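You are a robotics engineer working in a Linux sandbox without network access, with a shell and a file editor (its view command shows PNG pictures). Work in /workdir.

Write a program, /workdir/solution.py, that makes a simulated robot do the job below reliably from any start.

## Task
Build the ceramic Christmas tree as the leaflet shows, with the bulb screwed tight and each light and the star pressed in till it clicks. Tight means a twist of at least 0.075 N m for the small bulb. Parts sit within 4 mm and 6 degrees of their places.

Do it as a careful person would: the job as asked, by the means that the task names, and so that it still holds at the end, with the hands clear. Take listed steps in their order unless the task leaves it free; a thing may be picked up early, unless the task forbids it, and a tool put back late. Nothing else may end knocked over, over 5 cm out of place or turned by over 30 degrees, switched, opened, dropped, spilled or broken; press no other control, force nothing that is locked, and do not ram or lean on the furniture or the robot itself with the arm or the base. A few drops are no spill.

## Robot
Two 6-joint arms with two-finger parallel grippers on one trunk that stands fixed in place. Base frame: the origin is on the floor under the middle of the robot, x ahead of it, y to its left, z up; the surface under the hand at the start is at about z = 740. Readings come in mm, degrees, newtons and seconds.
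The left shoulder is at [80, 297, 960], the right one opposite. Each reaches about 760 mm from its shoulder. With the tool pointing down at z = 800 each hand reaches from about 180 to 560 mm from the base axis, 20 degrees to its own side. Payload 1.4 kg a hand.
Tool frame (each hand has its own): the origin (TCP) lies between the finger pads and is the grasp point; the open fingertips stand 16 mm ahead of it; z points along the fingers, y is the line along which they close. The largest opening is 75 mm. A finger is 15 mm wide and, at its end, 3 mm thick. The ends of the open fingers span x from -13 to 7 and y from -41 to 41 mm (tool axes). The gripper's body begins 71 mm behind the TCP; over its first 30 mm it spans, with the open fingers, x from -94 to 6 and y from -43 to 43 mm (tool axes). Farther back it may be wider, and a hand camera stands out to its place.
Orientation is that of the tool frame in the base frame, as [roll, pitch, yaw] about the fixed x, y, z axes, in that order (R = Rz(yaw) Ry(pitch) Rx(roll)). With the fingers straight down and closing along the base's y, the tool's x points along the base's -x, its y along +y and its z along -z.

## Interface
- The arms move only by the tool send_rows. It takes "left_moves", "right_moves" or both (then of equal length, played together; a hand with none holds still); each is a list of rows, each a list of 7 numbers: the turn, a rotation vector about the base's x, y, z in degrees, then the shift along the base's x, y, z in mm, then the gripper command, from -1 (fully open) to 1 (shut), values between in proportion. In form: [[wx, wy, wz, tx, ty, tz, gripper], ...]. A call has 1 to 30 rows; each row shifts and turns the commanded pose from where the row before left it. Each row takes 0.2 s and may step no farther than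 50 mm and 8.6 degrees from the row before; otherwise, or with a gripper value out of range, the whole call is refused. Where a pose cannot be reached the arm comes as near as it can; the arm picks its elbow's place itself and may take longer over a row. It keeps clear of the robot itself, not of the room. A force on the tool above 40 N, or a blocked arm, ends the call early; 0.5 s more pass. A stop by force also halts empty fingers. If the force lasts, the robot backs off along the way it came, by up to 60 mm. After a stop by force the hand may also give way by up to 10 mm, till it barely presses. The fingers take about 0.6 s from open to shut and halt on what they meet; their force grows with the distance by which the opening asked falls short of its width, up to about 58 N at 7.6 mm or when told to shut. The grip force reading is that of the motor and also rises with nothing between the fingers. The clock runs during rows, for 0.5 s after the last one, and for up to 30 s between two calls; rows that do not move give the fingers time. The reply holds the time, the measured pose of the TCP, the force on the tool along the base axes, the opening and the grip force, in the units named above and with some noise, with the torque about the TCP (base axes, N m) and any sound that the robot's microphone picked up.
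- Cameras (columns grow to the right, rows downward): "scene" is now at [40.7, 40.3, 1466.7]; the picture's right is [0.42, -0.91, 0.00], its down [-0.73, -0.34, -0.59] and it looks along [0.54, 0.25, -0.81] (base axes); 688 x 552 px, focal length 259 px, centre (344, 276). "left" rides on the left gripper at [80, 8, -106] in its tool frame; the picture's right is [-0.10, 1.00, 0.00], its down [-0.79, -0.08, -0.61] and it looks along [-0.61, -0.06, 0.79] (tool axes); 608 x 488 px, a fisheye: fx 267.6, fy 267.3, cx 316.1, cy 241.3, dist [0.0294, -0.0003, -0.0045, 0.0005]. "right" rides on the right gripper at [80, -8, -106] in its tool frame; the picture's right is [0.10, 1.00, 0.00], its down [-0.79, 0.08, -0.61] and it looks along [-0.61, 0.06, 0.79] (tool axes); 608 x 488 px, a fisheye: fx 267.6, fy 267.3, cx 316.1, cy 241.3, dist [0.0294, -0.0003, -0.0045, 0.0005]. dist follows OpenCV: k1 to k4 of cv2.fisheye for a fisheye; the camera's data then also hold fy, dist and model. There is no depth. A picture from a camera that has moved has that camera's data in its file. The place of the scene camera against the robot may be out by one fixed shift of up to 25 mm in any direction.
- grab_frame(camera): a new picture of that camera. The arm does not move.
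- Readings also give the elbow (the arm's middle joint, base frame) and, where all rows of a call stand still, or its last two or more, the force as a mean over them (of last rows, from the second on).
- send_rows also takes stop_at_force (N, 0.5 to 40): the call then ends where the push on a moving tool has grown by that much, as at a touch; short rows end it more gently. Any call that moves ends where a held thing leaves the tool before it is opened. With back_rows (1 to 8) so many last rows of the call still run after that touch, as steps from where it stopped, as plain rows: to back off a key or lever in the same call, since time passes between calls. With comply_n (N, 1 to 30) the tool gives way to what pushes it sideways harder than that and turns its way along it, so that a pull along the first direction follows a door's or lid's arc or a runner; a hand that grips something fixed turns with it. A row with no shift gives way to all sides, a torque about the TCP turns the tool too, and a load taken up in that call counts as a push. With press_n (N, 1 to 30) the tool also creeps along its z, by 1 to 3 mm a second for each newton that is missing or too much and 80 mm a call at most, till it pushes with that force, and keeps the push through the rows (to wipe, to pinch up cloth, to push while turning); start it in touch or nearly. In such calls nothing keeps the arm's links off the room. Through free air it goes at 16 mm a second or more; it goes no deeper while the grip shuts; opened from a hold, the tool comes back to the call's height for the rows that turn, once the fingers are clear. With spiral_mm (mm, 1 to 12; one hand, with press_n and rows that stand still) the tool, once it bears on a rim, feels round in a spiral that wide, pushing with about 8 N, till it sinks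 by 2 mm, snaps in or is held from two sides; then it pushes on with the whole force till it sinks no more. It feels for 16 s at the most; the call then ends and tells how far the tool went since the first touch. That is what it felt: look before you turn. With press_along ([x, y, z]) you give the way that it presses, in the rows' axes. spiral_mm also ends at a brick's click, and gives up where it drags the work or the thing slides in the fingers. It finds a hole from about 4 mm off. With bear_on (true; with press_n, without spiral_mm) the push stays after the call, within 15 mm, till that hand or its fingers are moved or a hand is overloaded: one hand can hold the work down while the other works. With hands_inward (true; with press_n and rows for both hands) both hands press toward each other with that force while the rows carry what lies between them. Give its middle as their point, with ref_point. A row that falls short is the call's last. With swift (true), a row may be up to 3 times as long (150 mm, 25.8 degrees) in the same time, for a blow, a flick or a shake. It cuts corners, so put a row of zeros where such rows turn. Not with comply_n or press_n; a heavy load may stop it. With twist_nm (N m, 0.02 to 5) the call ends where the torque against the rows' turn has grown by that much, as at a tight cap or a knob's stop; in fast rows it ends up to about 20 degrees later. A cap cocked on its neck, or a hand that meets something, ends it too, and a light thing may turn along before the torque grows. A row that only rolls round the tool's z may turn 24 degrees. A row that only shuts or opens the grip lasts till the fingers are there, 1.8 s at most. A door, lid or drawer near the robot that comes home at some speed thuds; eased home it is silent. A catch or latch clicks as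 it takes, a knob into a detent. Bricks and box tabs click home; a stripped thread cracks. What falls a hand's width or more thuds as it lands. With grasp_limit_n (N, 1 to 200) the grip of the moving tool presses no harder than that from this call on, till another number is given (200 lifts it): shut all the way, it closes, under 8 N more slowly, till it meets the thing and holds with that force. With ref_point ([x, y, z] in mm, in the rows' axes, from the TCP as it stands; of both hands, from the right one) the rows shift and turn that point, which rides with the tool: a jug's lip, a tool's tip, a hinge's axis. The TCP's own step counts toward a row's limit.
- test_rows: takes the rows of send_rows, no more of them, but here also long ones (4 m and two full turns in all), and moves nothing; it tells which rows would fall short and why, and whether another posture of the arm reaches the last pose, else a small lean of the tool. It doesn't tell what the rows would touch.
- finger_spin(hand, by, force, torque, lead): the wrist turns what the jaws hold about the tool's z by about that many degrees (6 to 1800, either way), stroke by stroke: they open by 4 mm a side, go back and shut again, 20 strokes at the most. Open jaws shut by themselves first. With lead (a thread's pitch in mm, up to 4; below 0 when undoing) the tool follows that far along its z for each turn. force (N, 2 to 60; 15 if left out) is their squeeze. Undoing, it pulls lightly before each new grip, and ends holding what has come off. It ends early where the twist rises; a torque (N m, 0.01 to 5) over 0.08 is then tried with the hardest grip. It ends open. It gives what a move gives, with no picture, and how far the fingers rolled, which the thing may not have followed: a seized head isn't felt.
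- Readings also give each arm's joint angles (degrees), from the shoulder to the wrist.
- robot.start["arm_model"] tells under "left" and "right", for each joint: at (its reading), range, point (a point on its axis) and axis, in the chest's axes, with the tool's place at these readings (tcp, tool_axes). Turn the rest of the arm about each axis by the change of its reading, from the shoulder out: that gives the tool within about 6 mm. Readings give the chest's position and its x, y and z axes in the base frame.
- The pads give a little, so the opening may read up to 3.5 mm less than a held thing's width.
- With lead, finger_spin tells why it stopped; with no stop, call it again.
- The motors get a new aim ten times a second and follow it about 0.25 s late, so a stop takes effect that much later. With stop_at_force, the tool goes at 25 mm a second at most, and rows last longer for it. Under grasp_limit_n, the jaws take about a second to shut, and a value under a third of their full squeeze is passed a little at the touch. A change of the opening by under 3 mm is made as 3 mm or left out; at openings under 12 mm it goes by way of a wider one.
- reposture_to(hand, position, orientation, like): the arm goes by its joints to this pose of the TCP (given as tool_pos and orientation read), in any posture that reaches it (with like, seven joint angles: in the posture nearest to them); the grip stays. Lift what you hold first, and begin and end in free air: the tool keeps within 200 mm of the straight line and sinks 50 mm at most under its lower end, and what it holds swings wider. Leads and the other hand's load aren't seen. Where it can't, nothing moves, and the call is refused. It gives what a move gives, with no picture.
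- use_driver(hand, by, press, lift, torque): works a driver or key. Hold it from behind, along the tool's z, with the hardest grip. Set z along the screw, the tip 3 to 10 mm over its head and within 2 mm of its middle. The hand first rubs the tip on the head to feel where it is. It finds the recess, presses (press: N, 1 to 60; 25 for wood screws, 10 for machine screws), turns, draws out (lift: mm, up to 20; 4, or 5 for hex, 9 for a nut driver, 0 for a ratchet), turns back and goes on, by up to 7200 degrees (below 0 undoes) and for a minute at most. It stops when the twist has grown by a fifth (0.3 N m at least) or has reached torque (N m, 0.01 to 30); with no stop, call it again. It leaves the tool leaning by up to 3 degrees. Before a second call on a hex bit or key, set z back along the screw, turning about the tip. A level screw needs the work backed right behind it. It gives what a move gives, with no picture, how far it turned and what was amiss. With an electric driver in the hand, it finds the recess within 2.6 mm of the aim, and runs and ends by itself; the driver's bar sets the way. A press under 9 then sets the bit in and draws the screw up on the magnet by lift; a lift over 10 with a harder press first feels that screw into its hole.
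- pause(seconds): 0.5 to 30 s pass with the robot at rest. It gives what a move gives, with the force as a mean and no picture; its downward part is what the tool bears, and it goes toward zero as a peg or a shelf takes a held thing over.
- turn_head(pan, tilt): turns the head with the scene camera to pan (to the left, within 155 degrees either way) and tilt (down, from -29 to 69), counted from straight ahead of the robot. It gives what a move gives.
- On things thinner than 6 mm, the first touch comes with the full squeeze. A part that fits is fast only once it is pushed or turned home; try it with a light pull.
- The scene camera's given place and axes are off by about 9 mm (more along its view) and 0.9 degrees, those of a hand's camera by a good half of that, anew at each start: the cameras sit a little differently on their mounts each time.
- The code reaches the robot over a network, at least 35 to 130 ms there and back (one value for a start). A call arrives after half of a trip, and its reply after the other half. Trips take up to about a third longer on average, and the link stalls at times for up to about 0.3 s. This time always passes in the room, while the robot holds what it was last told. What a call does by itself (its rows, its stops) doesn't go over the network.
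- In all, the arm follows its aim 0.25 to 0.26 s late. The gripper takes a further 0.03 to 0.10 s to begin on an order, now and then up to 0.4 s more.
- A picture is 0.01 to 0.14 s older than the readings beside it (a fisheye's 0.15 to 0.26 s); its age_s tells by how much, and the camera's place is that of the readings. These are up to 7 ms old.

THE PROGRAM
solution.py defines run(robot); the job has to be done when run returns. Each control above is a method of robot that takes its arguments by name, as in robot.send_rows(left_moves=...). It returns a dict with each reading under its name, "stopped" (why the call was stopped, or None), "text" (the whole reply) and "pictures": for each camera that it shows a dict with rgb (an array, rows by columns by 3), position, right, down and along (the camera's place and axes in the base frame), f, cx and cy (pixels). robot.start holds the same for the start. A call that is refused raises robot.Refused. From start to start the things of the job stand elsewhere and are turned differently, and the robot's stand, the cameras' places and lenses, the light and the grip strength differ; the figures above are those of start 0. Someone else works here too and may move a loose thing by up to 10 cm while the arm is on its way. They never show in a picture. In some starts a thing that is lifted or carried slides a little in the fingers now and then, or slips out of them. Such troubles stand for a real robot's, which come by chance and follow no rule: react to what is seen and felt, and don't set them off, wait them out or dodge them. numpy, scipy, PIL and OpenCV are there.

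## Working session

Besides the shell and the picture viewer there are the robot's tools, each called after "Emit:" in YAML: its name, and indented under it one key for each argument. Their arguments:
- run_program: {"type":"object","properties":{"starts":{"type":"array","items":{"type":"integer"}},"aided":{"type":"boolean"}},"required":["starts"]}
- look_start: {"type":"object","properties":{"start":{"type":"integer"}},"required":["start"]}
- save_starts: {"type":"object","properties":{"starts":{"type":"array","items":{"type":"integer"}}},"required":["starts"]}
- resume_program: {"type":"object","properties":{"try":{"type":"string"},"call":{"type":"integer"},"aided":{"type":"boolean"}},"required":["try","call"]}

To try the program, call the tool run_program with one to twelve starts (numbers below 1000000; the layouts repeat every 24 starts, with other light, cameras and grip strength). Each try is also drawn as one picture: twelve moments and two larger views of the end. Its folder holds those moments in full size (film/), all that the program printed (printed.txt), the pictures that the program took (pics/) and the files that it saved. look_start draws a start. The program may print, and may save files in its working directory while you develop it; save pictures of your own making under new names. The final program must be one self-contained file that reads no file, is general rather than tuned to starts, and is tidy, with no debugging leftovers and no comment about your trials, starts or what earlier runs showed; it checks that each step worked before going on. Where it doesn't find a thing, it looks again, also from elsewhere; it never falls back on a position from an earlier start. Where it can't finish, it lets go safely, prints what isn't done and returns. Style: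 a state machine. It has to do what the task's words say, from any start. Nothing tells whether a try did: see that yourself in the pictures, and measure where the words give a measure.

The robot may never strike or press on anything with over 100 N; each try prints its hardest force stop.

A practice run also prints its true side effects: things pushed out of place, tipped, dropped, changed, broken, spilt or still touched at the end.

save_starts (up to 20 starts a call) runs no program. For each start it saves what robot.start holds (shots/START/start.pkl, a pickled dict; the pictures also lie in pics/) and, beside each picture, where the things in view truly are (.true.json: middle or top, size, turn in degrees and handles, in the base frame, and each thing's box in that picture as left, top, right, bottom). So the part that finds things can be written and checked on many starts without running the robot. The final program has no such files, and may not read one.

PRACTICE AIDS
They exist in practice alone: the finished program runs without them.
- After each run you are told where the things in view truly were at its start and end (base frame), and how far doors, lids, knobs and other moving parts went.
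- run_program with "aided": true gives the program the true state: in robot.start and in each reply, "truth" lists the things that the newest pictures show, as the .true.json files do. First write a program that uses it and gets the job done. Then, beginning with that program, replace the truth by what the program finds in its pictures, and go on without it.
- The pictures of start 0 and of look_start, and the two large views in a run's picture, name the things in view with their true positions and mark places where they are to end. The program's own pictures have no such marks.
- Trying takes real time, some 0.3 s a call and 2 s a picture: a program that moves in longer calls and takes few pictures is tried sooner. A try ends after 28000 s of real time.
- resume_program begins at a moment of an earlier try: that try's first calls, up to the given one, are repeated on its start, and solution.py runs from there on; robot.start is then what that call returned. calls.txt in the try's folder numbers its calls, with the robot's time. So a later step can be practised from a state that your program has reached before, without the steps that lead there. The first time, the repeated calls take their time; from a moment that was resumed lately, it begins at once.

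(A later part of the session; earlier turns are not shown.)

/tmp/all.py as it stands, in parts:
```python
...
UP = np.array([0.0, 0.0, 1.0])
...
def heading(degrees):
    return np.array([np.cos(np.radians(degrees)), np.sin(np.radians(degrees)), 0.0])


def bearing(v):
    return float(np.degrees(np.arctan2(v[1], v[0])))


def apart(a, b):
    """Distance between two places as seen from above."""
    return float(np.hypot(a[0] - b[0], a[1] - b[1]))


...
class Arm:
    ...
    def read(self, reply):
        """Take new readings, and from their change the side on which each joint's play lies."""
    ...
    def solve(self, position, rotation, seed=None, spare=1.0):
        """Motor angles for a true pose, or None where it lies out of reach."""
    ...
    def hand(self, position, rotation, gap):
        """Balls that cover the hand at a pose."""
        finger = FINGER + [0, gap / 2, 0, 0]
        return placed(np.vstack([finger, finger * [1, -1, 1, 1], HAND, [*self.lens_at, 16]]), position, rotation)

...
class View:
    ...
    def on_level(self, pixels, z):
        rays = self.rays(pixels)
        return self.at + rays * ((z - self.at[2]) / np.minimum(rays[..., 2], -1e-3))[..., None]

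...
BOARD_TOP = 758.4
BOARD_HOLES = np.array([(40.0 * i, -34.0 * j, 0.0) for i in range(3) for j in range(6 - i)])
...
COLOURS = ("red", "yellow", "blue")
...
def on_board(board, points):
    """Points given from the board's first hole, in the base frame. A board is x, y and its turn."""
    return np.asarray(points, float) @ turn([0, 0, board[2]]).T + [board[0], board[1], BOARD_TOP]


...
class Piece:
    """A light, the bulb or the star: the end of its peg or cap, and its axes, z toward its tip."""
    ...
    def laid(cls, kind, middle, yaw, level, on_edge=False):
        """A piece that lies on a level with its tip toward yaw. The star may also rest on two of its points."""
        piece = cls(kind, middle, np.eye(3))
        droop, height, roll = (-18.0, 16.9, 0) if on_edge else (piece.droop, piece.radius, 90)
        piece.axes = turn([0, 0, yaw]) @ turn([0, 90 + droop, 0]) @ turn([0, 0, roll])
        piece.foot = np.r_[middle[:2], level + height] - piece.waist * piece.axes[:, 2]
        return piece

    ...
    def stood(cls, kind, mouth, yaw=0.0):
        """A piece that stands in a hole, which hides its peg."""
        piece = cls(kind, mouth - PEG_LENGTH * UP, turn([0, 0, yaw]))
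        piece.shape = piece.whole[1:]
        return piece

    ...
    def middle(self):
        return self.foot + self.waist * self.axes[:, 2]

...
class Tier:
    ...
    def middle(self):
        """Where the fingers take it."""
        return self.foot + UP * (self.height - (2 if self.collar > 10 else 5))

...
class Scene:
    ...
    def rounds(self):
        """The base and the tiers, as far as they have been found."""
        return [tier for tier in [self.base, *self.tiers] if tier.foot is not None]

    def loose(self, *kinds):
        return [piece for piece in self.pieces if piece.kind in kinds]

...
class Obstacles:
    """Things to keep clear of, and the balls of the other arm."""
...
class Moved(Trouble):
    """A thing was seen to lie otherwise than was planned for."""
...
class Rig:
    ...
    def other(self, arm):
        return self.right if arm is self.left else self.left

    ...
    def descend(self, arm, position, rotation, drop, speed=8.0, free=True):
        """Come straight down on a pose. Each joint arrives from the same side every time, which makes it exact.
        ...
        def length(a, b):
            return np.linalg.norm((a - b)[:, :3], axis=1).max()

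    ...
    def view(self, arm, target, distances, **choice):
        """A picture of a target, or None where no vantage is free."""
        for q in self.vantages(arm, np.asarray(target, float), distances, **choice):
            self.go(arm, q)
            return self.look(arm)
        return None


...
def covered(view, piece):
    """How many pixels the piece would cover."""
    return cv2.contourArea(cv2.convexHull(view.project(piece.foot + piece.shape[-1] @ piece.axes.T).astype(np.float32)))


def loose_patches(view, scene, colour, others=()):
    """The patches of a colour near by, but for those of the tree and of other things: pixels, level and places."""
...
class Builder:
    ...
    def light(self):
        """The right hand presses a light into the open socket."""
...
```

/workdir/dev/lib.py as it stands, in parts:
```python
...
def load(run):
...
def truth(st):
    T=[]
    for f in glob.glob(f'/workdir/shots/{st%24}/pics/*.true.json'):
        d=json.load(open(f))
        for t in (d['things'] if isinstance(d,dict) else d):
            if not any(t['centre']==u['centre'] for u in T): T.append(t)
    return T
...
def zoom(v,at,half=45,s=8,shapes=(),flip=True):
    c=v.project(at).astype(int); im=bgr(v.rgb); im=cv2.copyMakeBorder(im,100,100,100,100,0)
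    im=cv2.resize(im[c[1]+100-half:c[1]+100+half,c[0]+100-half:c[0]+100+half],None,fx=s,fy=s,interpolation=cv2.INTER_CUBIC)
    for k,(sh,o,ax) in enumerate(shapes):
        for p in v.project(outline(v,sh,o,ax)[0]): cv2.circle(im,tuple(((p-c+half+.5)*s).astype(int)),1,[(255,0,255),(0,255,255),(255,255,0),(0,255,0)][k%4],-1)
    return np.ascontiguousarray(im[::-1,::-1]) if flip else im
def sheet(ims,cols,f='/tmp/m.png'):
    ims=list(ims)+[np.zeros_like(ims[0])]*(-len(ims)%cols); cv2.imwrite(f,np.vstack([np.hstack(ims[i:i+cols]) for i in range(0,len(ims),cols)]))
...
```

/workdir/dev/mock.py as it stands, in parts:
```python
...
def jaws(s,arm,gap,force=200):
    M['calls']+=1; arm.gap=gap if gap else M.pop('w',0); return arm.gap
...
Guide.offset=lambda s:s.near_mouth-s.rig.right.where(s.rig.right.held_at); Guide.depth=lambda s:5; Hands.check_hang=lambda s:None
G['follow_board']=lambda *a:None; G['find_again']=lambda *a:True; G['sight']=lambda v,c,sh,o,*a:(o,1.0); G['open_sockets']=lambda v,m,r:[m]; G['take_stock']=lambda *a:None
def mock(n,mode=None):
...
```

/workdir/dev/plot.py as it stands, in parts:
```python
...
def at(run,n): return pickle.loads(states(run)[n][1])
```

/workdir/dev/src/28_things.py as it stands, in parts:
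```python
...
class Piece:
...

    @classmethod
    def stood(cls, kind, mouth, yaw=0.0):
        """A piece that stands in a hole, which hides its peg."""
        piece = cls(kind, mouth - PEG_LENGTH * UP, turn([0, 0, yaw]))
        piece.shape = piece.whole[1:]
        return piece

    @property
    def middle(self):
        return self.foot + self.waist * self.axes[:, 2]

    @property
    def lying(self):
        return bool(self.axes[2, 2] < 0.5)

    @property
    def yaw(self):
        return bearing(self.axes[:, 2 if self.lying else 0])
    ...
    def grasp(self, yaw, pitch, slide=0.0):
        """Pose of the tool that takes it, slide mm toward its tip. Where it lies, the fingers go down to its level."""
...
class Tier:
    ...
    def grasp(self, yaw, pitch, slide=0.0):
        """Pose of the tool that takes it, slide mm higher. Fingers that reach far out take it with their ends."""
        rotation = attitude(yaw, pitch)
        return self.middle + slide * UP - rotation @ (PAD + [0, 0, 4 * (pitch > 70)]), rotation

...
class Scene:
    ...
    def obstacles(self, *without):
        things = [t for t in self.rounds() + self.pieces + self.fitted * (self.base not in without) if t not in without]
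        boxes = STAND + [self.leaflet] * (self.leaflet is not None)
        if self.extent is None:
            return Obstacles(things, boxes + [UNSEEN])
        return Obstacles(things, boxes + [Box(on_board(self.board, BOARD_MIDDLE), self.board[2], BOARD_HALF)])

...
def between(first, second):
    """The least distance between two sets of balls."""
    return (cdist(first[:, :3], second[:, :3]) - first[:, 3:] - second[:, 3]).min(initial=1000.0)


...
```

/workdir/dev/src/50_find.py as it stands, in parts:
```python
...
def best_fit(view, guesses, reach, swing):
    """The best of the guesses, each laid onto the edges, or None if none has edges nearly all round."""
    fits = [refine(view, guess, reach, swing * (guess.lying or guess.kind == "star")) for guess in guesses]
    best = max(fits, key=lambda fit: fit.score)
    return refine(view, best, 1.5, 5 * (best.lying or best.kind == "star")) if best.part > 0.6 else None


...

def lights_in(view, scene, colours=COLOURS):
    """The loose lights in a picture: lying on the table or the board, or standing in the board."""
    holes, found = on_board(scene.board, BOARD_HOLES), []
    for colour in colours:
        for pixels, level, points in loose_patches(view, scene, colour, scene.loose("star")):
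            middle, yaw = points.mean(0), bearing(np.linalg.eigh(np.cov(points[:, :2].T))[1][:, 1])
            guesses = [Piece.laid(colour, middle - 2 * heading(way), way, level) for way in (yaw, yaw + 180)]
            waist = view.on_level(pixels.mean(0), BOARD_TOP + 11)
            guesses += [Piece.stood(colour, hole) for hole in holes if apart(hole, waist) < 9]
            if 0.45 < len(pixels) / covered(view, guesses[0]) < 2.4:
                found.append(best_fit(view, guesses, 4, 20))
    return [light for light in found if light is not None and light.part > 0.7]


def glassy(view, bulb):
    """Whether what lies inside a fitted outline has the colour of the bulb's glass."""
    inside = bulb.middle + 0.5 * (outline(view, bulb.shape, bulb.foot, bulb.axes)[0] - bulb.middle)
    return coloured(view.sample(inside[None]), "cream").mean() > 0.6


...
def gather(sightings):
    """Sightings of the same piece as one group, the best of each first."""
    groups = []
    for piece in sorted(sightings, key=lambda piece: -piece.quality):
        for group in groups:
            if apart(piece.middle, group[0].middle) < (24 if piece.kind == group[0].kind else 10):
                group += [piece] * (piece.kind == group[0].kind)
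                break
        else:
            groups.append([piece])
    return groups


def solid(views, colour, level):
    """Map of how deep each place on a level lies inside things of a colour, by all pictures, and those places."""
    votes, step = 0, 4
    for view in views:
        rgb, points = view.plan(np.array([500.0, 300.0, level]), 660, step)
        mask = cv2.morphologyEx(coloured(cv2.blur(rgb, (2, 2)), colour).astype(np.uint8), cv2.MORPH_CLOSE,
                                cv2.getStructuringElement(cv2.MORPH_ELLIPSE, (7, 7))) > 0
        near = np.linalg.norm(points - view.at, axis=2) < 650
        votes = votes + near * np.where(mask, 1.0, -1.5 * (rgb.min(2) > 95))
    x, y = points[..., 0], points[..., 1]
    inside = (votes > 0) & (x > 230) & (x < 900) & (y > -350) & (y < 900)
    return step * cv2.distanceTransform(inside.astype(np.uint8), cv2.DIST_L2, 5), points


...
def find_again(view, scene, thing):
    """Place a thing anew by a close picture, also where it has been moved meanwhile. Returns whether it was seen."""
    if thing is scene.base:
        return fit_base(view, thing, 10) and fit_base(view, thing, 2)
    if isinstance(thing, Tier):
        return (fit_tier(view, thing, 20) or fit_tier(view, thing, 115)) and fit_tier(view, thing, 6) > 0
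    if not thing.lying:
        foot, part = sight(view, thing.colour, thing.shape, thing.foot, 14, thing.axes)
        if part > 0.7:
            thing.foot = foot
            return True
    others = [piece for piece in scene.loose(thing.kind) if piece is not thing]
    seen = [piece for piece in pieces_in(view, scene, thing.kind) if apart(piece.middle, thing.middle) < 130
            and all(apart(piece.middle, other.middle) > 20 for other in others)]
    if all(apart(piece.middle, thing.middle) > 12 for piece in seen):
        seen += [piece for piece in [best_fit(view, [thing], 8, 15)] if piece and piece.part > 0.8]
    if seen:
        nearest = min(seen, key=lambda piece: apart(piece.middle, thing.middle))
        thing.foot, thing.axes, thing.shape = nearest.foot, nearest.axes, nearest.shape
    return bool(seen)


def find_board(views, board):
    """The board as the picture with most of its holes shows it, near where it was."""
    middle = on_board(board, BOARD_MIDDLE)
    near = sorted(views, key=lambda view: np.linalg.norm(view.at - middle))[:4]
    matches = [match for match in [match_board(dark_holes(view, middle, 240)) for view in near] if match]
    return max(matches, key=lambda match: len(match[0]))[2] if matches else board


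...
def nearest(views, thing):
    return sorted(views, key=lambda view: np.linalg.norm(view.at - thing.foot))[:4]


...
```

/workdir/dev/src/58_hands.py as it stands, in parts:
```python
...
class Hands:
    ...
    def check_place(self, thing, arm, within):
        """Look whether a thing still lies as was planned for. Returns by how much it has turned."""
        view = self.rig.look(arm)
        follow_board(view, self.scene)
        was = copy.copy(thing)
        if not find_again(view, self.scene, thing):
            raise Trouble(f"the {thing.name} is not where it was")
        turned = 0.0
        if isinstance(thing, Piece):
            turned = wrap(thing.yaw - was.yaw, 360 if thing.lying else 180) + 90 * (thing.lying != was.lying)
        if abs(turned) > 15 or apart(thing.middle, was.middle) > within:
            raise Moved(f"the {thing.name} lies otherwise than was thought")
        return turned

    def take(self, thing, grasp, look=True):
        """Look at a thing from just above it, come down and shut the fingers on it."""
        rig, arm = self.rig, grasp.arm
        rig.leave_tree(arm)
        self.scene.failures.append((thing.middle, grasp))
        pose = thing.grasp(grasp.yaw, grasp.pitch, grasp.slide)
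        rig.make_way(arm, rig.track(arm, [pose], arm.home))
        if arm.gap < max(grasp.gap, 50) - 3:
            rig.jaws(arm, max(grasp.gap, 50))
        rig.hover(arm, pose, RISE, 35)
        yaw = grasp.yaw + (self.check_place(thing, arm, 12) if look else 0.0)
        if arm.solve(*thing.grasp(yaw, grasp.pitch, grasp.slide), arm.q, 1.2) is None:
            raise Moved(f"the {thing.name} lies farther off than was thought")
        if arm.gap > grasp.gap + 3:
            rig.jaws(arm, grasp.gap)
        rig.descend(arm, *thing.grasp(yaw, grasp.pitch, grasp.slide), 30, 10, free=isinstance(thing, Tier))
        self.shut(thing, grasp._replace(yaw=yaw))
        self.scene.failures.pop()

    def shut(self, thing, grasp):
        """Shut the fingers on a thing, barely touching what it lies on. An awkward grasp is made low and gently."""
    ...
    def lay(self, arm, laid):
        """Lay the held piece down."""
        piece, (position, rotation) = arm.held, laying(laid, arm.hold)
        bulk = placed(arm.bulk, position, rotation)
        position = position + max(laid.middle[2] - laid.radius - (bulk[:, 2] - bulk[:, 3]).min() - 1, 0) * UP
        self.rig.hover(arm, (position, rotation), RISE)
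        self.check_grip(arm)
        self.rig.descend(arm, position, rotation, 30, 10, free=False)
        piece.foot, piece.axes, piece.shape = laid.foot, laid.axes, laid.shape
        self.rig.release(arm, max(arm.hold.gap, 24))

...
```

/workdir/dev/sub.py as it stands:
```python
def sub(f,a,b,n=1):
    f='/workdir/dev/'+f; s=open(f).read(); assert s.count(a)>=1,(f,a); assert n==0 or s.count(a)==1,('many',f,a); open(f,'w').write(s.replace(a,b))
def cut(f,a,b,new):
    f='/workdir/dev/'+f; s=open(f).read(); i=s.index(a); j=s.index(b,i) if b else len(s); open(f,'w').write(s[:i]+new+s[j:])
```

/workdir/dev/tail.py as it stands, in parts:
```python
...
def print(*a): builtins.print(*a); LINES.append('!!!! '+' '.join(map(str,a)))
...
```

View /tmp/m.png

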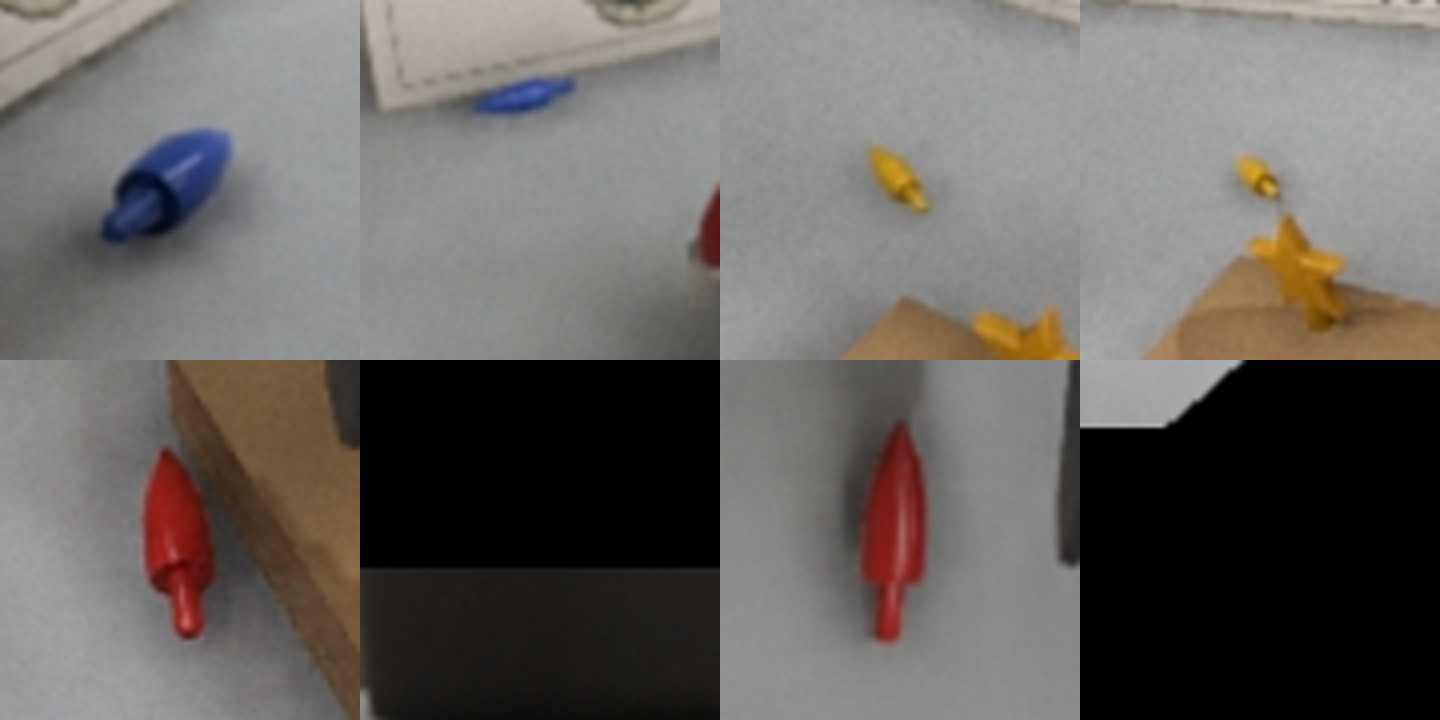

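```bash
cd /workdir/dev; grep -v TEXT /workdir/runs/047_start207/log.txt | sed -n 1,40p | cut -c1-170; cat > t.py <<'EOF'
from plot import *
# closest pairs of lights in all layouts
for n in range(24):
    T=[t for t in truth(n) if 'light' in t['name'] or 'bulb' in t['name']]
    D=sorted((round(apart(a['centre'],b['centre'])),a['name'][:3],b['name'][:3],a['centre']) for a,b in itertools.combinations(T,2) if apart(a['centre'],b['centre'])>2)
    print(n,len(T),D[:2])
EOF
python3 t.py
```

```text
   0 == calibrate t 0.0 real 0
   1   jaws l 75 -> 75.0 (0 N) F [ 0.8  0.3 -0.4]
   3   jaws r 75 -> 75.0 (0 N) F [ 0.5 -0.5  1. ]
  69 == choose t 145.3 real 278
  69 == plan t 145.3 real 278
  69 == clear t 145.3 real 283
  69  take yellow light [416.3 119.5 745.9] left 13 10 28.7
  71   again yellow light True [415.2 120.3 745.9] d [-1.   0.7  0. ] yaw 12.1 -1.1 [([428.0, 117.0, 746.0], 13.0, 90, [740.0, 752.0])]
  72   jaws l 28.7 -> 28.3 (0 N) F [-0.4  0.9  0.4]
  73   descend l at [414.4 120.1 757.1] err [-1.1  1.5  0.8] F [-0.5  0.8  0.1]
  74   jaws l 0 -> 10.7 (56 N) F [ 0.6 -0.5  0.6]
  75   lift l gap 10.7 F [ 0.4  0.6 -0.1]
  77   descend l at [ 344.6 -106.4  758.1] err [0.8 0.9 0.5] F [-1.2  1.5  0.4]
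  78   jaws l 28.7 -> 28.6 (0 N) F [ 0.7 -1.1  0.9]
  79  take red light [391.1 166.  745.9] left 2 25 28.7
  80   jaws l 50 -> 49.7 (0 N) F [-0.6  0.5 -0.8]
  82   again red light True [389.1 168.3 745.9] d [-2.   2.4  0. ] yaw -177.9 0.4 [([401.0, 163.0, 746.0], -178.0, 90, [740.0, 752.0])]
  83   jaws l 28.7 -> 28.6 (0 N) F [ 0.9 -1.  -0.8]
  84   descend l at [386.9 168.3 757.2] err [-2.   1.4  1.5] F [ 0.2 -0.2  0.5]
  85   jaws l 0 -> 10.4 (56 N) F [0.  0.2 2.1]
  86   lift l gap 10.4 F [ 0.1 -1.2 -1.3]
  88   descend l at [442.1 -95.5 776.6] err [0.  2.  0.6] F [0.3 0.9 0.1]
  89   jaws l 28.7 -> 28.3 (0 N) F [-2.   1.9  3. ]
  90  take yellow light [387.8 227.9 745.9] left 53 35 28.7
  91   jaws l 50 -> 50.4 (0 N) F [ 1.  -0.3 -0.7]
  93   again yellow light True [387.6 229.3 745.9] d [-0.3  1.4  0. ] yaw -127.7 -0.2 [([400.0, 224.0, 746.0], -127.0, 90, [740.0, 752.0])]
  94   jaws l 28.7 -> 28.3 (0 N) F [ 0.8 -0.4 -1. ]
  95   descend l at [385.  225.9 756.7] err [-2.7  1.6  0.8] F [-2.5 -1.   6.6]
  96   jaws l 0 -> 10.7 (56 N) F [-2.  -1.5  9. ]
  97   lift l gap 10.7 F [-0.8 -0.4 -1.4]
  99   descend l at [ 442.1 -183.1  776.1] err [-0.   2.7  0.5] F [0.4 0.1 1. ]
 100   jaws l 28.7 -> 28.6 (0 N) F [-2.2  1.9  0.6]
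 101  take blue light [528.9  50.1 745.9] left -61 25 28.7
 102   jaws l 50 -> 49.7 (0 N) F [ 1.6 -1.3  0.2]
 104   again blue light True [530.   52.  745.9] d [1.1 2.  0. ] yaw -60.7 0.3 [([700.0, 145.0, 746.0], -178.0, 90, [740.0, 752.0])]
 105   jaws l 28.7 -> 28.6 (0 N) F [-2.2  1.3  0.2]
 106   descend l at [528.9  54.  757.2] err [-1.3  0.8  1. ] F [0.2 0.2 1.7]
 107   jaws l 0 -> 10.4 (56 N) F [-3.7  1.4  3.6]
 108   lift l gap 10.4 F [ 0.4 -0.1 -1.2]
 110   descend l at [487.6 -55.4 776.6] err [-1.8  3.1 -0. ] F [-2.9  1.   0.8]
0 12 [(66, 'yel', 'yel', [478.0, 112.0, 746.0]), (76, 'red', 'yel', [292.0, -171.0, 746.0])]
1 12 [(65, 'sma', 'red', [328.0, 140.0, 751.0]), (69, 'red', 'red', [292.0, 2.0, 746.0])]
2 12 [(68, 'red', 'yel', [376.0, 213.0, 746.0]), (70, 'sma', 'red', [301.0, -50.0, 751.0])]
3 12 [(70, 'sma', 'red', [293.0, -102.0, 751.0]), (87, 'red', 'yel', [631.0, -110.0, 746.0])]
4 12 [(53, 'sma', 'red', [302.0, -168.0, 751.0]), (58, 'red', 'yel', [238.0, 77.0, 746.0])]
5 12 [(41, 'sma', 'red', [292.0, -142.0, 751.0]), (56, 'red', 'yel', [245.0, 58.0, 746.0])]
6 12 [(56, 'yel', 'yel', [290.0, 212.0, 746.0]), (73, 'red', 'yel', [299.0, -54.0, 746.0])]
7 12 [(56, 'red', 'red', [425.0, -269.0, 746.0]), (56, 'red', 'yel', [606.0, -114.0, 746.0])]
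8 12 [(49, 'red', 'yel', [289.0, 126.0, 746.0]), (63, 'sma', 'red', [309.0, -131.0, 751.0])]
9 12 [(48, 'red', 'yel', [316.0, -169.0, 746.0]), (64, 'red', 'yel', [319.0, -276.0, 746.0])]
10 12 [(54, 'red', 'yel', [502.0, 171.0, 746.0]), (65, 'red', 'yel', [550.0, 232.0, 746.0])]
11 12 [(57, 'red', 'red', [542.0, -7.0, 746.0]), (62, 'red', 'yel', [248.0, -11.0, 746.0])]
12 12 [(58, 'red', 'yel', [303.0, -67.0, 746.0]), (58, 'red', 'yel', [622.0, 20.0, 746.0])]
13 12 [(50, 'red', 'yel', [377.0, 172.0, 746.0]), (51, 'red', 'red', [377.0, 172.0, 746.0])]
14 12 [(59, 'red', 'yel', [659.0, 168.0, 746.0]), (59, 'yel', 'yel', [303.0, 38.0, 746.0])]
15 12 [(48, 'sma', 'red', [355.0, -217.0, 751.0]), (53, 'red', 'yel', [401.0, 163.0, 746.0])]
16 12 [(55, 'red', 'red', [325.0, -255.0, 746.0]), (67, 'red', 'yel', [294.0, 76.0, 746.0])]
17 12 [(58, 'red', 'red', [302.0, 125.0, 746.0]), (69, 'yel', 'blu', [302.0, 207.0, 746.0])]
18 12 [(48, 'yel', 'yel', [257.0, 125.0, 746.0]), (49, 'red', 'yel', [347.0, 31.0, 746.0])]
19 12 [(40, 'yel', 'yel', [325.0, 15.0, 746.0]), (44, 'sma', 'red', [301.0, -82.0, 751.0])]
20 12 [(43, 'red', 'red', [263.0, -10.0, 746.0]), (58, 'red', 'red', [288.0, -79.0, 746.0])]
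21 12 [(44, 'red', 'yel', [581.0, -46.0, 746.0]), (51, 'red', 'yel', [291.0, -128.0, 746.0])]
22 12 [(44, 'red', 'yel', [568.0, 173.0, 746.0]), (51, 'sma', 'yel', [461.0, 170.0, 751.0])]
23 12 [(50, 'yel', 'yel', [353.0, 62.0, 746.0]), (53, 'red', 'yel', [306.0, -60.0, 746.0])]
```

```bash
cd /workdir/dev; cat > t.py <<'EOF'
from plot import *
out=[]; R=[]
for run in sys.argv[2:]:
    run=os.path.basename(run)
    b,V,S=load(run); K=sorted(k for k in S if k!='end')
    for k0,k1 in zip(K,K[1:]):
        if S[k0][0] not in('calibrate','survey'): continue
        sc=at(run,k1).scene; idx=[i for i,e in enumerate(V.entries) if k0<e['n']<=k1+1][-10:]
        for i in idx:
            v=V[i]
            for c in COLOURS:
                for px,level,pts in loose_patches(v,sc,c,sc.loose('star')):
                    m,yaw=pts.mean(0),bearing(np.linalg.eigh(np.cov(pts[:,:2].T))[1][:,1])
                    g=Piece.laid(c,m,yaw,level); r=len(px)/covered(v,g); R.append(r)
                    if 1.3<r<3 and not any(apart(m,t.foot)<t.ring+40 for t in sc.rounds()): out.append((run,v.n,c,round(r,2),m.round(),zoom(v,m,20,4)))
pickle.dump((out,R),open(sys.argv[1],'wb'))
EOF
(python3 t.py /tmp/a.pkl /workdir/runs/047_start* &  python3 t.py /tmp/b.pkl /workdir/runs/046_start*; wait); cat > t2.py <<'EOF'
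from plot import *
O=[];R=[]
for f in('a','b'): o,r=pickle.load(open(f'/tmp/{f}.pkl','rb')); O+=o;R+=r
print(len(R),np.percentile(R,[5,25,50,75,90,95,99]),len(O))
O=sorted(O,key=lambda o:-o[3])[:45]
for k,o in enumerate(O): cv2.putText(o[5],'%s %d %.1f'%(o[0][-3:],o[1],o[3]),(2,12),0,.45,(0,0,0))
sheet([o[5] for o in O],9)
EOF
python3 t2.py
```

```text
3436 [0.42 0.82 0.95 1.04 1.12 1.16 1.29] 18
```

View /tmp/m.png

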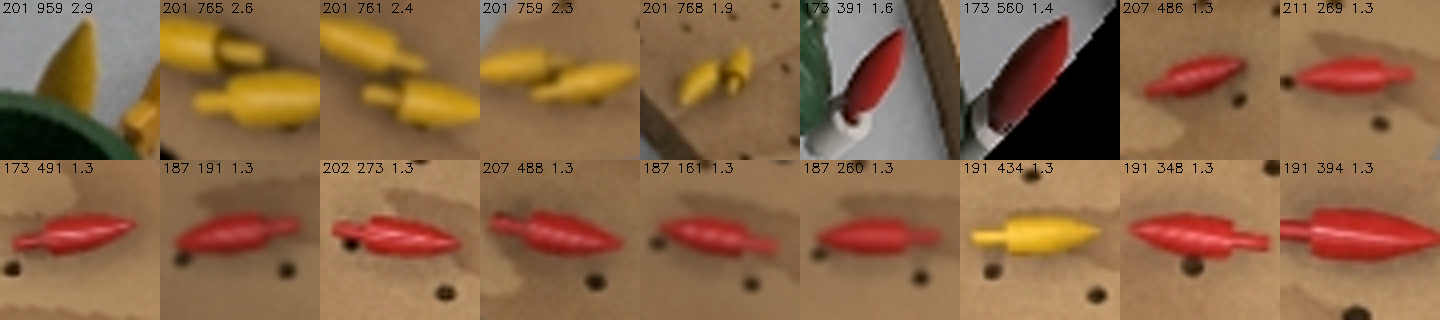

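```bash
cd /workdir/dev; cat > t.py <<'EOF'
from sub import *
cut('src/50_find.py','def lights_in(','def glassy(','''def spread(points):
    """How far places scatter across and along their length, and the heading of that length."""
    squares, ways = np.linalg.eigh(np.cov(points[:, :2].T))
    return np.sqrt(np.abs(squares)), bearing(ways[:, 1])


def halves(points):
    """The places of a patch, cut in two so that each part is most like a light."""
    sides = [(points - points.mean(0)) @ heading(yaw) > 0 for yaw in range(0, 180, 15)]
    return min(([points[side], points[~side]] for side in sides),
               key=lambda parts: sum(np.abs(spread(part)[0] - (3.5, 9.5)) @ (2, 1) for part in parts))


def laid_on(points, colour, level):
    """A light laid along the places of a patch, either way round."""
    yaw = spread(points)[1]
    return [Piece.laid(colour, points.mean(0) - 2 * heading(way), way, level) for way in (yaw, yaw + 180)]


def lights_in(view, scene, colours=COLOURS):
    """The loose lights in a picture: standing in the board, or lying singly or two together."""
    holes, found = on_board(scene.board, BOARD_HOLES), []
    for colour in colours:
        for pixels, level, points in loose_patches(view, scene, colour, scene.loose("star")):
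            guesses, waist = laid_on(points, colour, level), view.on_level(pixels.mean(0), BOARD_TOP + 11)
            guesses += [Piece.stood(colour, hole) for hole in holes if apart(hole, waist) < 9]
            size = len(pixels) / covered(view, guesses[0])
            lights = [best_fit(view, guesses, 4, 20)] if 0.45 < size < 2.4 else []
            if 1.5 < size < 3.2 and not any(light and not light.lying and light.part > 0.9 for light in lights):
                pair = [best_fit(view, laid_on(part, colour, level), 5, 25) for part in halves(points)]
                lights = pair if all(pair) and apart(pair[0].middle, pair[1].middle) > 9 else lights
            found += lights
    return [light for light in found if light is not None and light.part > 0.7]


''')
cut('src/50_find.py','''    for piece in sorted(sightings''','''def solid(''','''    for piece in sorted(sightings, key=lambda piece: -piece.quality):
        near = [group for group in groups
                if apart(piece.middle, group[0].middle) < (24 if piece.kind == group[0].kind else 10)
                and not any(other.view is piece.view and apart(other.middle, piece.middle) > 9 for other in group)]
        if near:
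            group = min(near, key=lambda group: apart(piece.middle, group[0].middle))
            group += [piece] * (piece.kind == group[0].kind)
        else:
            groups.append([piece])
    return groups


''')
sub('src/50_find.py','''            and all(apart(piece.middle, other.middle) > 20 for other in others)]''','''            and all(apart(piece.middle, other.middle) > min(20, apart(piece.middle, thing.middle)) for other in others)]''')
sub('src/50_find.py','''def find_board(views, board):''','''def strays(view, scene, place):
    """The lights close to a place that are not known to lie there."""
    return [light for light in lights_in(view, scene) if light.part > 0.8 and apart(light.middle, place) < 60 and all(
        apart(light.middle, piece.middle) > (10 if piece.kind in COLOURS else 30) for piece in scene.pieces)]


def find_board(views, board):''')
EOF
python3 t.py; cat > t.py <<'EOF'
from plot import *
b,V,S=load('047_start201'); K=sorted(k for k in S if k!='end'); sc=at('047_start201',min(k for k in K if k>768)).scene; ims=[]
vs=[V.at(e['n']) for e in V.entries if 755<e['n']<790]; F=[]
for v in vs:
    L=[p for p in lights_in(v,sc,['yellow'])]; F+=L
    print(v.n,v.e['state'],[(p.middle[:2].round(),round(p.yaw),round(p.part,2)) for p in L])
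    if L: ims.append(zoom(v,np.mean([p.middle for p in L],0),50,3,[(p.shape,p.foot,p.axes) for p in L]))
print([(g[0].middle.round(),len(g)) for g in gather(F)],[(t['centre'],t['yaw']) for t in vs[2].e['truth'] if 'yellow' in t['name']])
sheet(ims,4)
EOF
python3 t.py
```

```text
759 survey [(array([ 437., -103.]), 95, np.float64(0.95)), (array([ 438., -119.]), -56, np.float64(0.98))]
761 survey [(array([440., -93.]), 113, np.float64(0.98)), (array([ 439., -119.]), -56, np.float64(1.0)), (array([ 643., -197.]), 0, np.float64(1.0))]
763 survey [(array([ 641., -196.]), 1, np.float64(1.0))]
765 survey [(array([441., -90.]), 113, np.float64(1.0)), (array([ 440., -117.]), -57, np.float64(1.0)), (array([ 647., -197.]), 3, np.float64(1.0))]
768 survey [(array([436., -89.]), 112, np.float64(1.0)), (array([ 436., -103.]), -89, np.float64(1.0))]
770 survey []
772 survey []
774 survey []
776 survey []
778 survey [(array([443., -94.]), 105, np.float64(0.93))]
781 present [(array([437., -92.]), -70, np.float64(1.0)), (array([ 438., -109.]), 92, np.float64(0.92))]
787 present [(array([440., -95.]), -71, np.float64(1.0)), (array([ 440., -111.]), -87, np.float64(1.0))]
[(array([ 440., -117.,  764.]), 6), (array([441., -90., 764.]), 7), (array([ 641., -196.,  746.]), 3)] [([651.0, -190.0, 746.0], 3.0), ([445.0, -88.0, 765.0], 26.0), ([445.0, -114.0, 765.0], 34.0), ([485.0, 183.0, 867.0], 68.0), ([412.0, 158.0, 866.0], -45.0)]
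```

View /tmp/m.png

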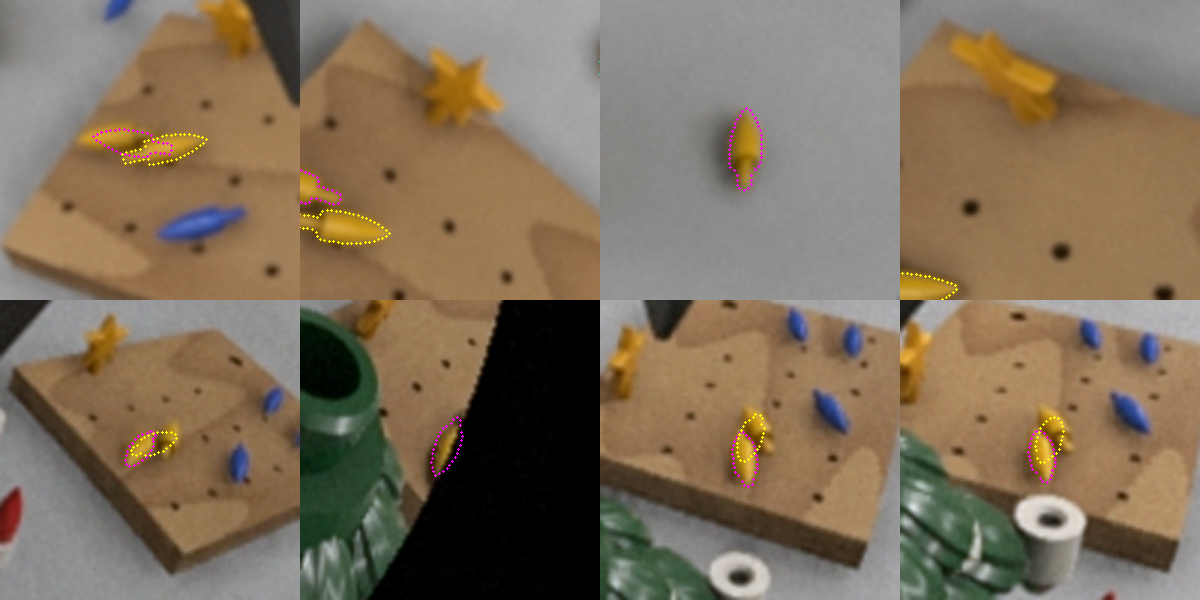

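```bash
cd /workdir/dev; cat > t.py <<'EOF'
from plot import *
import time
out=[];N=0;t0=time.time()
for run in sys.argv[2:]:
    run=os.path.basename(run)
    b,V,S=load(run); K=sorted(k for k in S if k!='end')
    log=open(f'/workdir/runs/{run}/log.txt').read().splitlines(); laid=[]
    for l in log:
        if ' again ' in l and ' True ' in l and ('light' in l or 'star' in l or 'bulb' in l):
            n=int(l.split()[0]); P=np.array(l.split('[')[1].split(']')[0].split(),float); kind=l.split()[2]
            try: v=V.at(n+1)
            except ValueError: continue
            sc=at(run,max(k for k in K if k<=n)).scene; nx=[k for k in K if k>n]
            sc.pieces+=at(run,nx[0]).scene.pieces if nx else []
            me=Piece.laid(kind,P,0,P[2]-6) if kind!='star' else sc.loose('star')[0]; sc.pieces.append(me); N+=1
            for s in strays(v,sc,P): out.append((run,n,kind,s.kind,round(apart(s.middle,P)),round(s.part,2),round(min(apart(s.middle,p.middle) for p in sc.pieces)),zoom(v,s.middle,50,2,[(s.shape,s.foot,s.axes)])))
print(N,time.time()-t0); pickle.dump(out,open(sys.argv[1],'wb'))
EOF
(python3 t.py /tmp/a.pkl /workdir/runs/047_start* &  python3 t.py /tmp/b.pkl /workdir/runs/046_start*; wait); cat > t2.py <<'EOF'
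from plot import *
O=sum([pickle.load(open(f'/tmp/{f}.pkl','rb')) for f in 'ab'],[])[:28]
for o in O: print(*o[:-1]); cv2.putText(o[-1],'%s %d'%(o[0][-3:],o[1]),(2,12),0,.45,(0,0,0))
sheet([o[-1] for o in O],7)
EOF
python3 t2.py
```

```text
313 127.27261877059937
401 144.81017088890076
047_start201 683 yellow yellow 20 1.0 18
047_start201 703 yellow yellow 25 1.0 21
047_start201 789 yellow yellow 25 1.0 25
047_start201 841 yellow yellow 27 1.0 27
047_start201 861 yellow yellow 33 0.95 31
046_start168 276 red yellow 41 1.0 33
046_start186 104 bulb blue 49 1.0 14
046_start186 249 red blue 55 1.0 31
046_start186 370 red blue 57 1.0 33
046_start186 461 red blue 58 1.0 33
```

View /tmp/m.png

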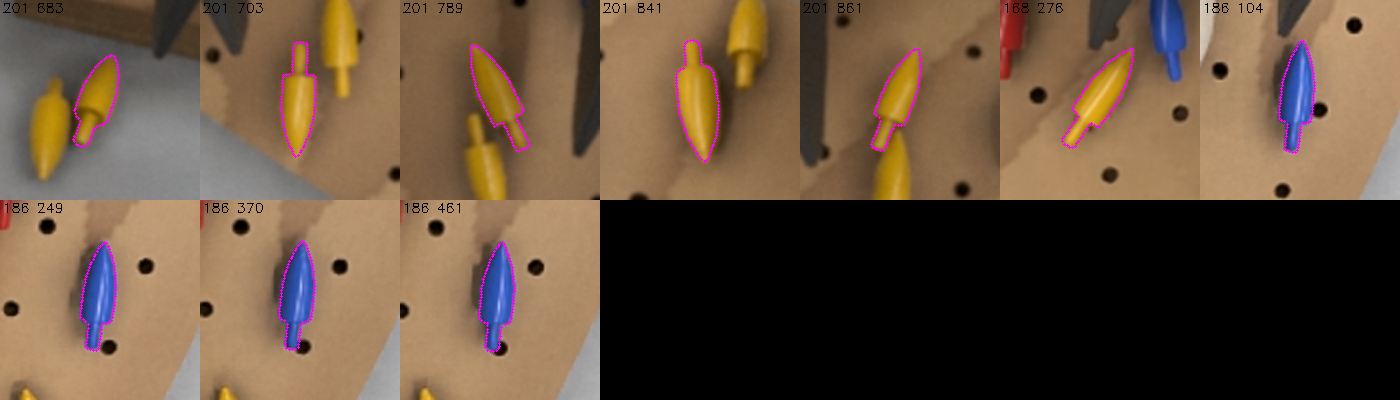

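```bash
cd /workdir/dev; cat > t.py <<'EOF'
from sub import *
cut('src/50_find.py','def strays(','def find_board(','''def find_neighbours(view, scene, piece):
    """Place anew the lights that lie close to a piece, and note those that were not known."""
    done = [piece]
    for light in lights_in(view, scene):
        if light.part > 0.9 and (10 if piece.kind in COLOURS else 25) < apart(light.middle, piece.middle) < 60:
            known = [other for other in scene.loose(light.kind)
                     if other not in done and apart(other.middle, light.middle) < 40]
            done.append(min(known, key=lambda other: apart(other.middle, light.middle), default=light))
            done[-1].lie_as(light)
            scene.pieces += [light] * (not known)


''')
sub('src/50_find.py','''        nearest = min(seen, key=lambda piece: apart(piece.middle, thing.middle))
        thing.foot, thing.axes, thing.shape = nearest.foot, nearest.axes, nearest.shape
''','''        thing.lie_as(min(seen, key=lambda piece: apart(piece.middle, thing.middle)))
''')
sub('src/58_hands.py','''        piece.foot, piece.axes, piece.shape = laid.foot, laid.axes, laid.shape
''','''        piece.lie_as(laid)
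''')
sub('src/28_things.py','''    @property
    def middle(self):
        return self.foot + self.waist''','''    def lie_as(self, other):
        self.foot, self.axes, self.shape = other.foot, other.axes, other.shape

    @property
    def middle(self):
        return self.foot + self.waist''')
sub('src/58_hands.py','''        if isinstance(thing, Piece):
            turned =''','''        if isinstance(thing, Piece):
            find_neighbours(view, self.scene, thing)
            turned =''')
cut('src/58_hands.py','''        if arm.solve(*thing.grasp(yaw, grasp.pitch, grasp.slide), arm.q, 1.2)''','''        self.shut(thing''','''        position, rotation = thing.grasp(yaw, grasp.pitch, grasp.slide)
        if arm.solve(position, rotation, arm.q, 1.2) is None:
            raise Moved(f"the {thing.name} lies farther off than was thought")
        if between(arm.hand(position + 4 * UP, rotation, grasp.gap), self.scene.obstacles(thing).balls) < -2.5:
            raise Moved(f"something lies in the way of the fingers beside the {thing.name}")
        if arm.gap > grasp.gap + 3:
            rig.jaws(arm, grasp.gap)
        rig.descend(arm, position, rotation, 30, 10, free=isinstance(thing, Tier))
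''')
sub('mock.py',"G['follow_board']=","G['find_neighbours']=G['follow_board']=")
EOF
python3 t.py; grep -n "def take" -A26 src/58_hands.py
```

```text
68:    def take(self, thing, grasp, look=True):
69-        """Look at a thing from just above it, come down and shut the fingers on it."""
70-        rig, arm = self.rig, grasp.arm
71-        rig.leave_tree(arm)
72-        self.scene.failures.append((thing.middle, grasp))
73-        pose = thing.grasp(grasp.yaw, grasp.pitch, grasp.slide)
74-        rig.make_way(arm, rig.track(arm, [pose], arm.home))
75-        if arm.gap < max(grasp.gap, 50) - 3:
76-            rig.jaws(arm, max(grasp.gap, 50))
77-        rig.hover(arm, pose, RISE, 35)
78-        yaw = grasp.yaw + (self.check_place(thing, arm, 12) if look else 0.0)
79-        position, rotation = thing.grasp(yaw, grasp.pitch, grasp.slide)
80-        if arm.solve(position, rotation, arm.q, 1.2) is None:
81-            raise Moved(f"the {thing.name} lies farther off than was thought")
82-        if between(arm.hand(position + 4 * UP, rotation, grasp.gap), self.scene.obstacles(thing).balls) < -2.5:
83-            raise Moved(f"something lies in the way of the fingers beside the {thing.name}")
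84-        if arm.gap > grasp.gap + 3:
85-            rig.jaws(arm, grasp.gap)
86-        rig.descend(arm, position, rotation, 30, 10, free=isinstance(thing, Tier))
87-        self.shut(thing, grasp._replace(yaw=yaw))
88-        self.scene.failures.pop()
89-
90-    def shut(self, thing, grasp):
91-        """Shut the fingers on a thing, barely touching what it lies on. An awkward grasp is made low and gently."""
92-        rig, arm, lying = self.rig, grasp.arm, isinstance(thing, Piece) and thing.lying
93-        skew = abs(wrap(grasp.yaw - thing.yaw, 180)) * lying
94-        awkward, endwise = lying and (grasp.pitch >= 45 or grasp.slide or skew > 10), skew > 60
```

```bash
cd /workdir/dev; cat > t.py <<'EOF'
from sub import *
sub('src/58_hands.py','''        if between(arm.hand(position + 4 * UP, rotation, grasp.gap), self.scene.obstacles(thing).balls) < -2.5:
            raise Moved(f"something lies in the way of the fingers beside the {thing.name}")''','''        beside = Obstacles([piece for piece in self.scene.pieces if piece is not thing], []).balls
        if between(arm.hand(position + 4 * UP, rotation, grasp.gap), beside) < -2.5:
            raise Moved(f"a piece lies in the fingers' way beside the {thing.name}")''')
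EOF
python3 t.py; (python3 mock.py 20 21 22 23 0 1 > /tmp/a.txt 2>&1 & python3 mock.py 2 3 4 5 6 7 > /tmp/b.txt 2>&1; wait); cat /tmp/a.txt /tmp/b.txt | tr -d "'" | cut -c1-520
```

```text
set_bulb: the hand with the bulb is in the others way
The tree is built.
20 51s None 717 4830 (-2, light, right)
   carries 49 rows 845 rows>880 17 high: [(bulb, right, recover, 27, 872, 831, 822, 304), (bulb, right, set_bulb, 24, 879, 845, 839, 352), (red, right, light, 22, 885, 851, 845, 338), (red, right, light, 26, 952, 871, 842, 302), (red, left, present, 14, 872, 853, 822, 343), (red, right, light, 22, 885, 850, 845, 339), (red, right, light, 25, 885, 849, 845, 345), (red, right, light, 25, 885, 849, 845, 345), (red, right, light, 22, 885, 850, 845, 339), (yellow, right, present, 22, 951, 877, 821, 316), (blue, left, pr
The tree is built.
21 48s None 664 4364 (-2, light, right)
   carries 46 rows 857 rows>880 147 high: [(yellow, left, clear, 18, 871, 854, 821, 404), (bulb, right, set_bulb, 30, 879, 829, 839, 415), (red, right, light, 22, 892, 829, 842, 306), (red, right, light, 29, 871, 836, 845, 381), (red, right, light, 29, 871, 836, 845, 381), (red, right, light, 29, 871, 836, 845, 381), (red, left, present, 18, 881, 863, 822, 328), (red, right, light, 21, 892, 827, 842, 318), (blue, left, present, 25, 932, 872, 822, 282), (blue, left, present, 34, 1050, 933, 820, 351)]
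The tree is built.
22 37s None 722 4990 (-2, light, right)
   carries 49 rows 926 rows>880 130 high: [(bulb, right, set_bulb, 22, 880, 837, 840, 340), (red, right, light, 20, 883, 839, 843, 306), (red, left, present, 28, 952, 889, 822, 380), (yellow, left, present, 16, 863, 848, 803, 343), (yellow, left, present, 32, 932, 868, 822, 426), (blue, left, present, 21, 863, 851, 803, 342)]
The tree is built.
23 38s None 684 4396 (-2, light, right)
   carries 49 rows 839 rows>880 111 high: [(yellow, left, clear, 18, 871, 855, 821, 405), (blue, left, clear, 13, 871, 837, 821, 453), (blue, left, clear, 22, 865, 842, 801, 297), (bulb, right, set_bulb, 29, 950, 856, 840, 306), (red, right, light, 22, 885, 840, 845, 364), (red, right, light, 20, 892, 838, 842, 313), (red, right, light, 20, 883, 838, 843, 364), (red, right, light, 22, 885, 840, 845, 364), (red, right, light, 22, 884, 837, 844, 365), (red, right, light, 25, 871, 835, 845, 403)]
The tree is built.
0 48s None 686 4420 (-2, light, right)
   carries 47 rows 748 rows>880 56 high: [(yellow, left, clear, 16, 872, 838, 822, 408), (bulb, right, set_bulb, 30, 932, 869, 839, 392), (red, right, light, 32, 932, 852, 844, 288), (red, right, light, 21, 886, 839, 846, 338), (red, right, light, 23, 882, 840, 842, 328), (red, right, light, 23, 882, 840, 842, 328), (red, right, light, 23, 882, 840, 842, 328), (red, right, light, 21, 886, 839, 846, 338), (yellow, right, light, 22, 939, 856, 899, 270), (yellow, left, present, 13, 862, 840, 822, 322)]
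The tree is built.
1 44s None 690 4632 (-2, light, right)
   carries 45 rows 792 rows>880 192 high: [(bulb, right, set_bulb, 27, 879, 841, 839, 408), (red, right, light, 21, 886, 840, 846, 351), (red, right, light, 21, 885, 839, 845, 298), (red, right, light, 22, 882, 834, 842, 351), (red, right, light, 21, 894, 838, 844, 387), (red, right, light, 22, 884, 836, 844, 351), (yellow, right, light, 20, 943, 855, 903, 304), (yellow, left, present, 37, 1010, 906, 822, 237), (blue, left, present, 28, 939, 899, 822, 311)]
The tree is built.
2 38s None 681 4398 (-2, light, right)
   carries 46 rows 827 rows>880 131 high: [(bulb, right, set_bulb, 30, 949, 873, 839, 389), (red, right, light, 24, 952, 869, 842, 328), (red, right, light, 24, 871, 840, 844, 413), (red, right, light, 26, 871, 837, 845, 413), (red, right, light, 26, 871, 837, 845, 413), (red, left, present, 26, 932, 872, 821, 406), (red, right, light, 26, 871, 837, 845, 413), (red, right, light, 26, 871, 837, 845, 413), (yellow, left, present, 19, 867, 853, 822, 313), (blue, left, present, 27, 934, 897, 822, 316)]
The tree is built.
3 40s None 654 4252 (-2, light, right)
   carries 43 rows 822 rows>880 118 high: [(red, left, clear, 14, 871, 852, 821, 394), (bulb, right, set_bulb, 25, 879, 844, 839, 431), (red, right, light, 23, 892, 834, 842, 397), (red, right, light, 20, 885, 841, 845, 314), (red, right, light, 20, 885, 837, 845, 357), (red, right, light, 29, 885, 833, 845, 358), (red, right, light, 29, 885, 833, 845, 358), (red, right, light, 27, 892, 832, 842, 395)]
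The tree is built.
4 41s None 680 4557 (-2, light, right)
   carries 49 rows 901 rows>880 147 high: [(bulb, right, set_bulb, 25, 879, 847, 839, 358), (red, right, light, 23, 882, 841, 842, 309), (red, right, light, 43, 1032, 900, 842, 197), (red, right, light, 23, 882, 841, 842, 309), (red, right, light, 22, 883, 835, 843, 309), (red, right, light, 23, 882, 841, 842, 309), (red, right, light, 23, 882, 841, 842, 309), (blue, left, present, 28, 932, 866, 822, 244)]
The tree is built.
5 41s None 665 4455 (-2, light, right)
   carries 47 rows 869 rows>880 67 high: [(yellow, left, clear, 15, 872, 838, 822, 395), (bulb, right, set_bulb, 30, 950, 870, 840, 358), (red, right, light, 23, 955, 868, 845, 251), (red, right, light, 22, 885, 836, 845, 344), (red, right, light, 22, 885, 836, 845, 344), (red, right, light, 21, 882, 850, 842, 344), (red, right, light, 22, 885, 836, 845, 344), (red, right, light, 22, 885, 836, 845, 344), (yellow, left, present, 42, 927, 843, 820, 345), (blue, left, present, 29, 1032, 931, 822, 350)]
The tree is built.
6 43s None 692 4556 (-2, light, right)
   carries 46 rows 803 rows>880 118 high: [(blue, left, clear, 17, 872, 838, 822, 450), (bulb, right, set_bulb, 29, 949, 855, 839, 307), (red, right, light, 22, 882, 835, 842, 352), (red, right, light, 22, 884, 837, 844, 352), (red, right, light, 21, 885, 841, 845, 352), (red, right, light, 22, 884, 837, 844, 352), (red, right, light, 22, 884, 837, 844, 352), (yellow, left, present, 24, 932, 871, 822, 275)]
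The tree is built.
7 57s None 640 4158 (-2, light, right)
   carries 43 rows 781 rows>880 37 high: [(bulb, right, set_bulb, 30, 949, 871, 839, 367), (red, right, light, 24, 953, 873, 843, 306), (red, right, light, 23, 953, 878, 843, 306), (red, right, light, 18, 893, 834, 843, 390), (red, right, light, 28, 871, 836, 845, 391), (red, right, light, 28, 871, 836, 845, 391), (red, right, light, 18, 893, 834, 843, 390)]
```

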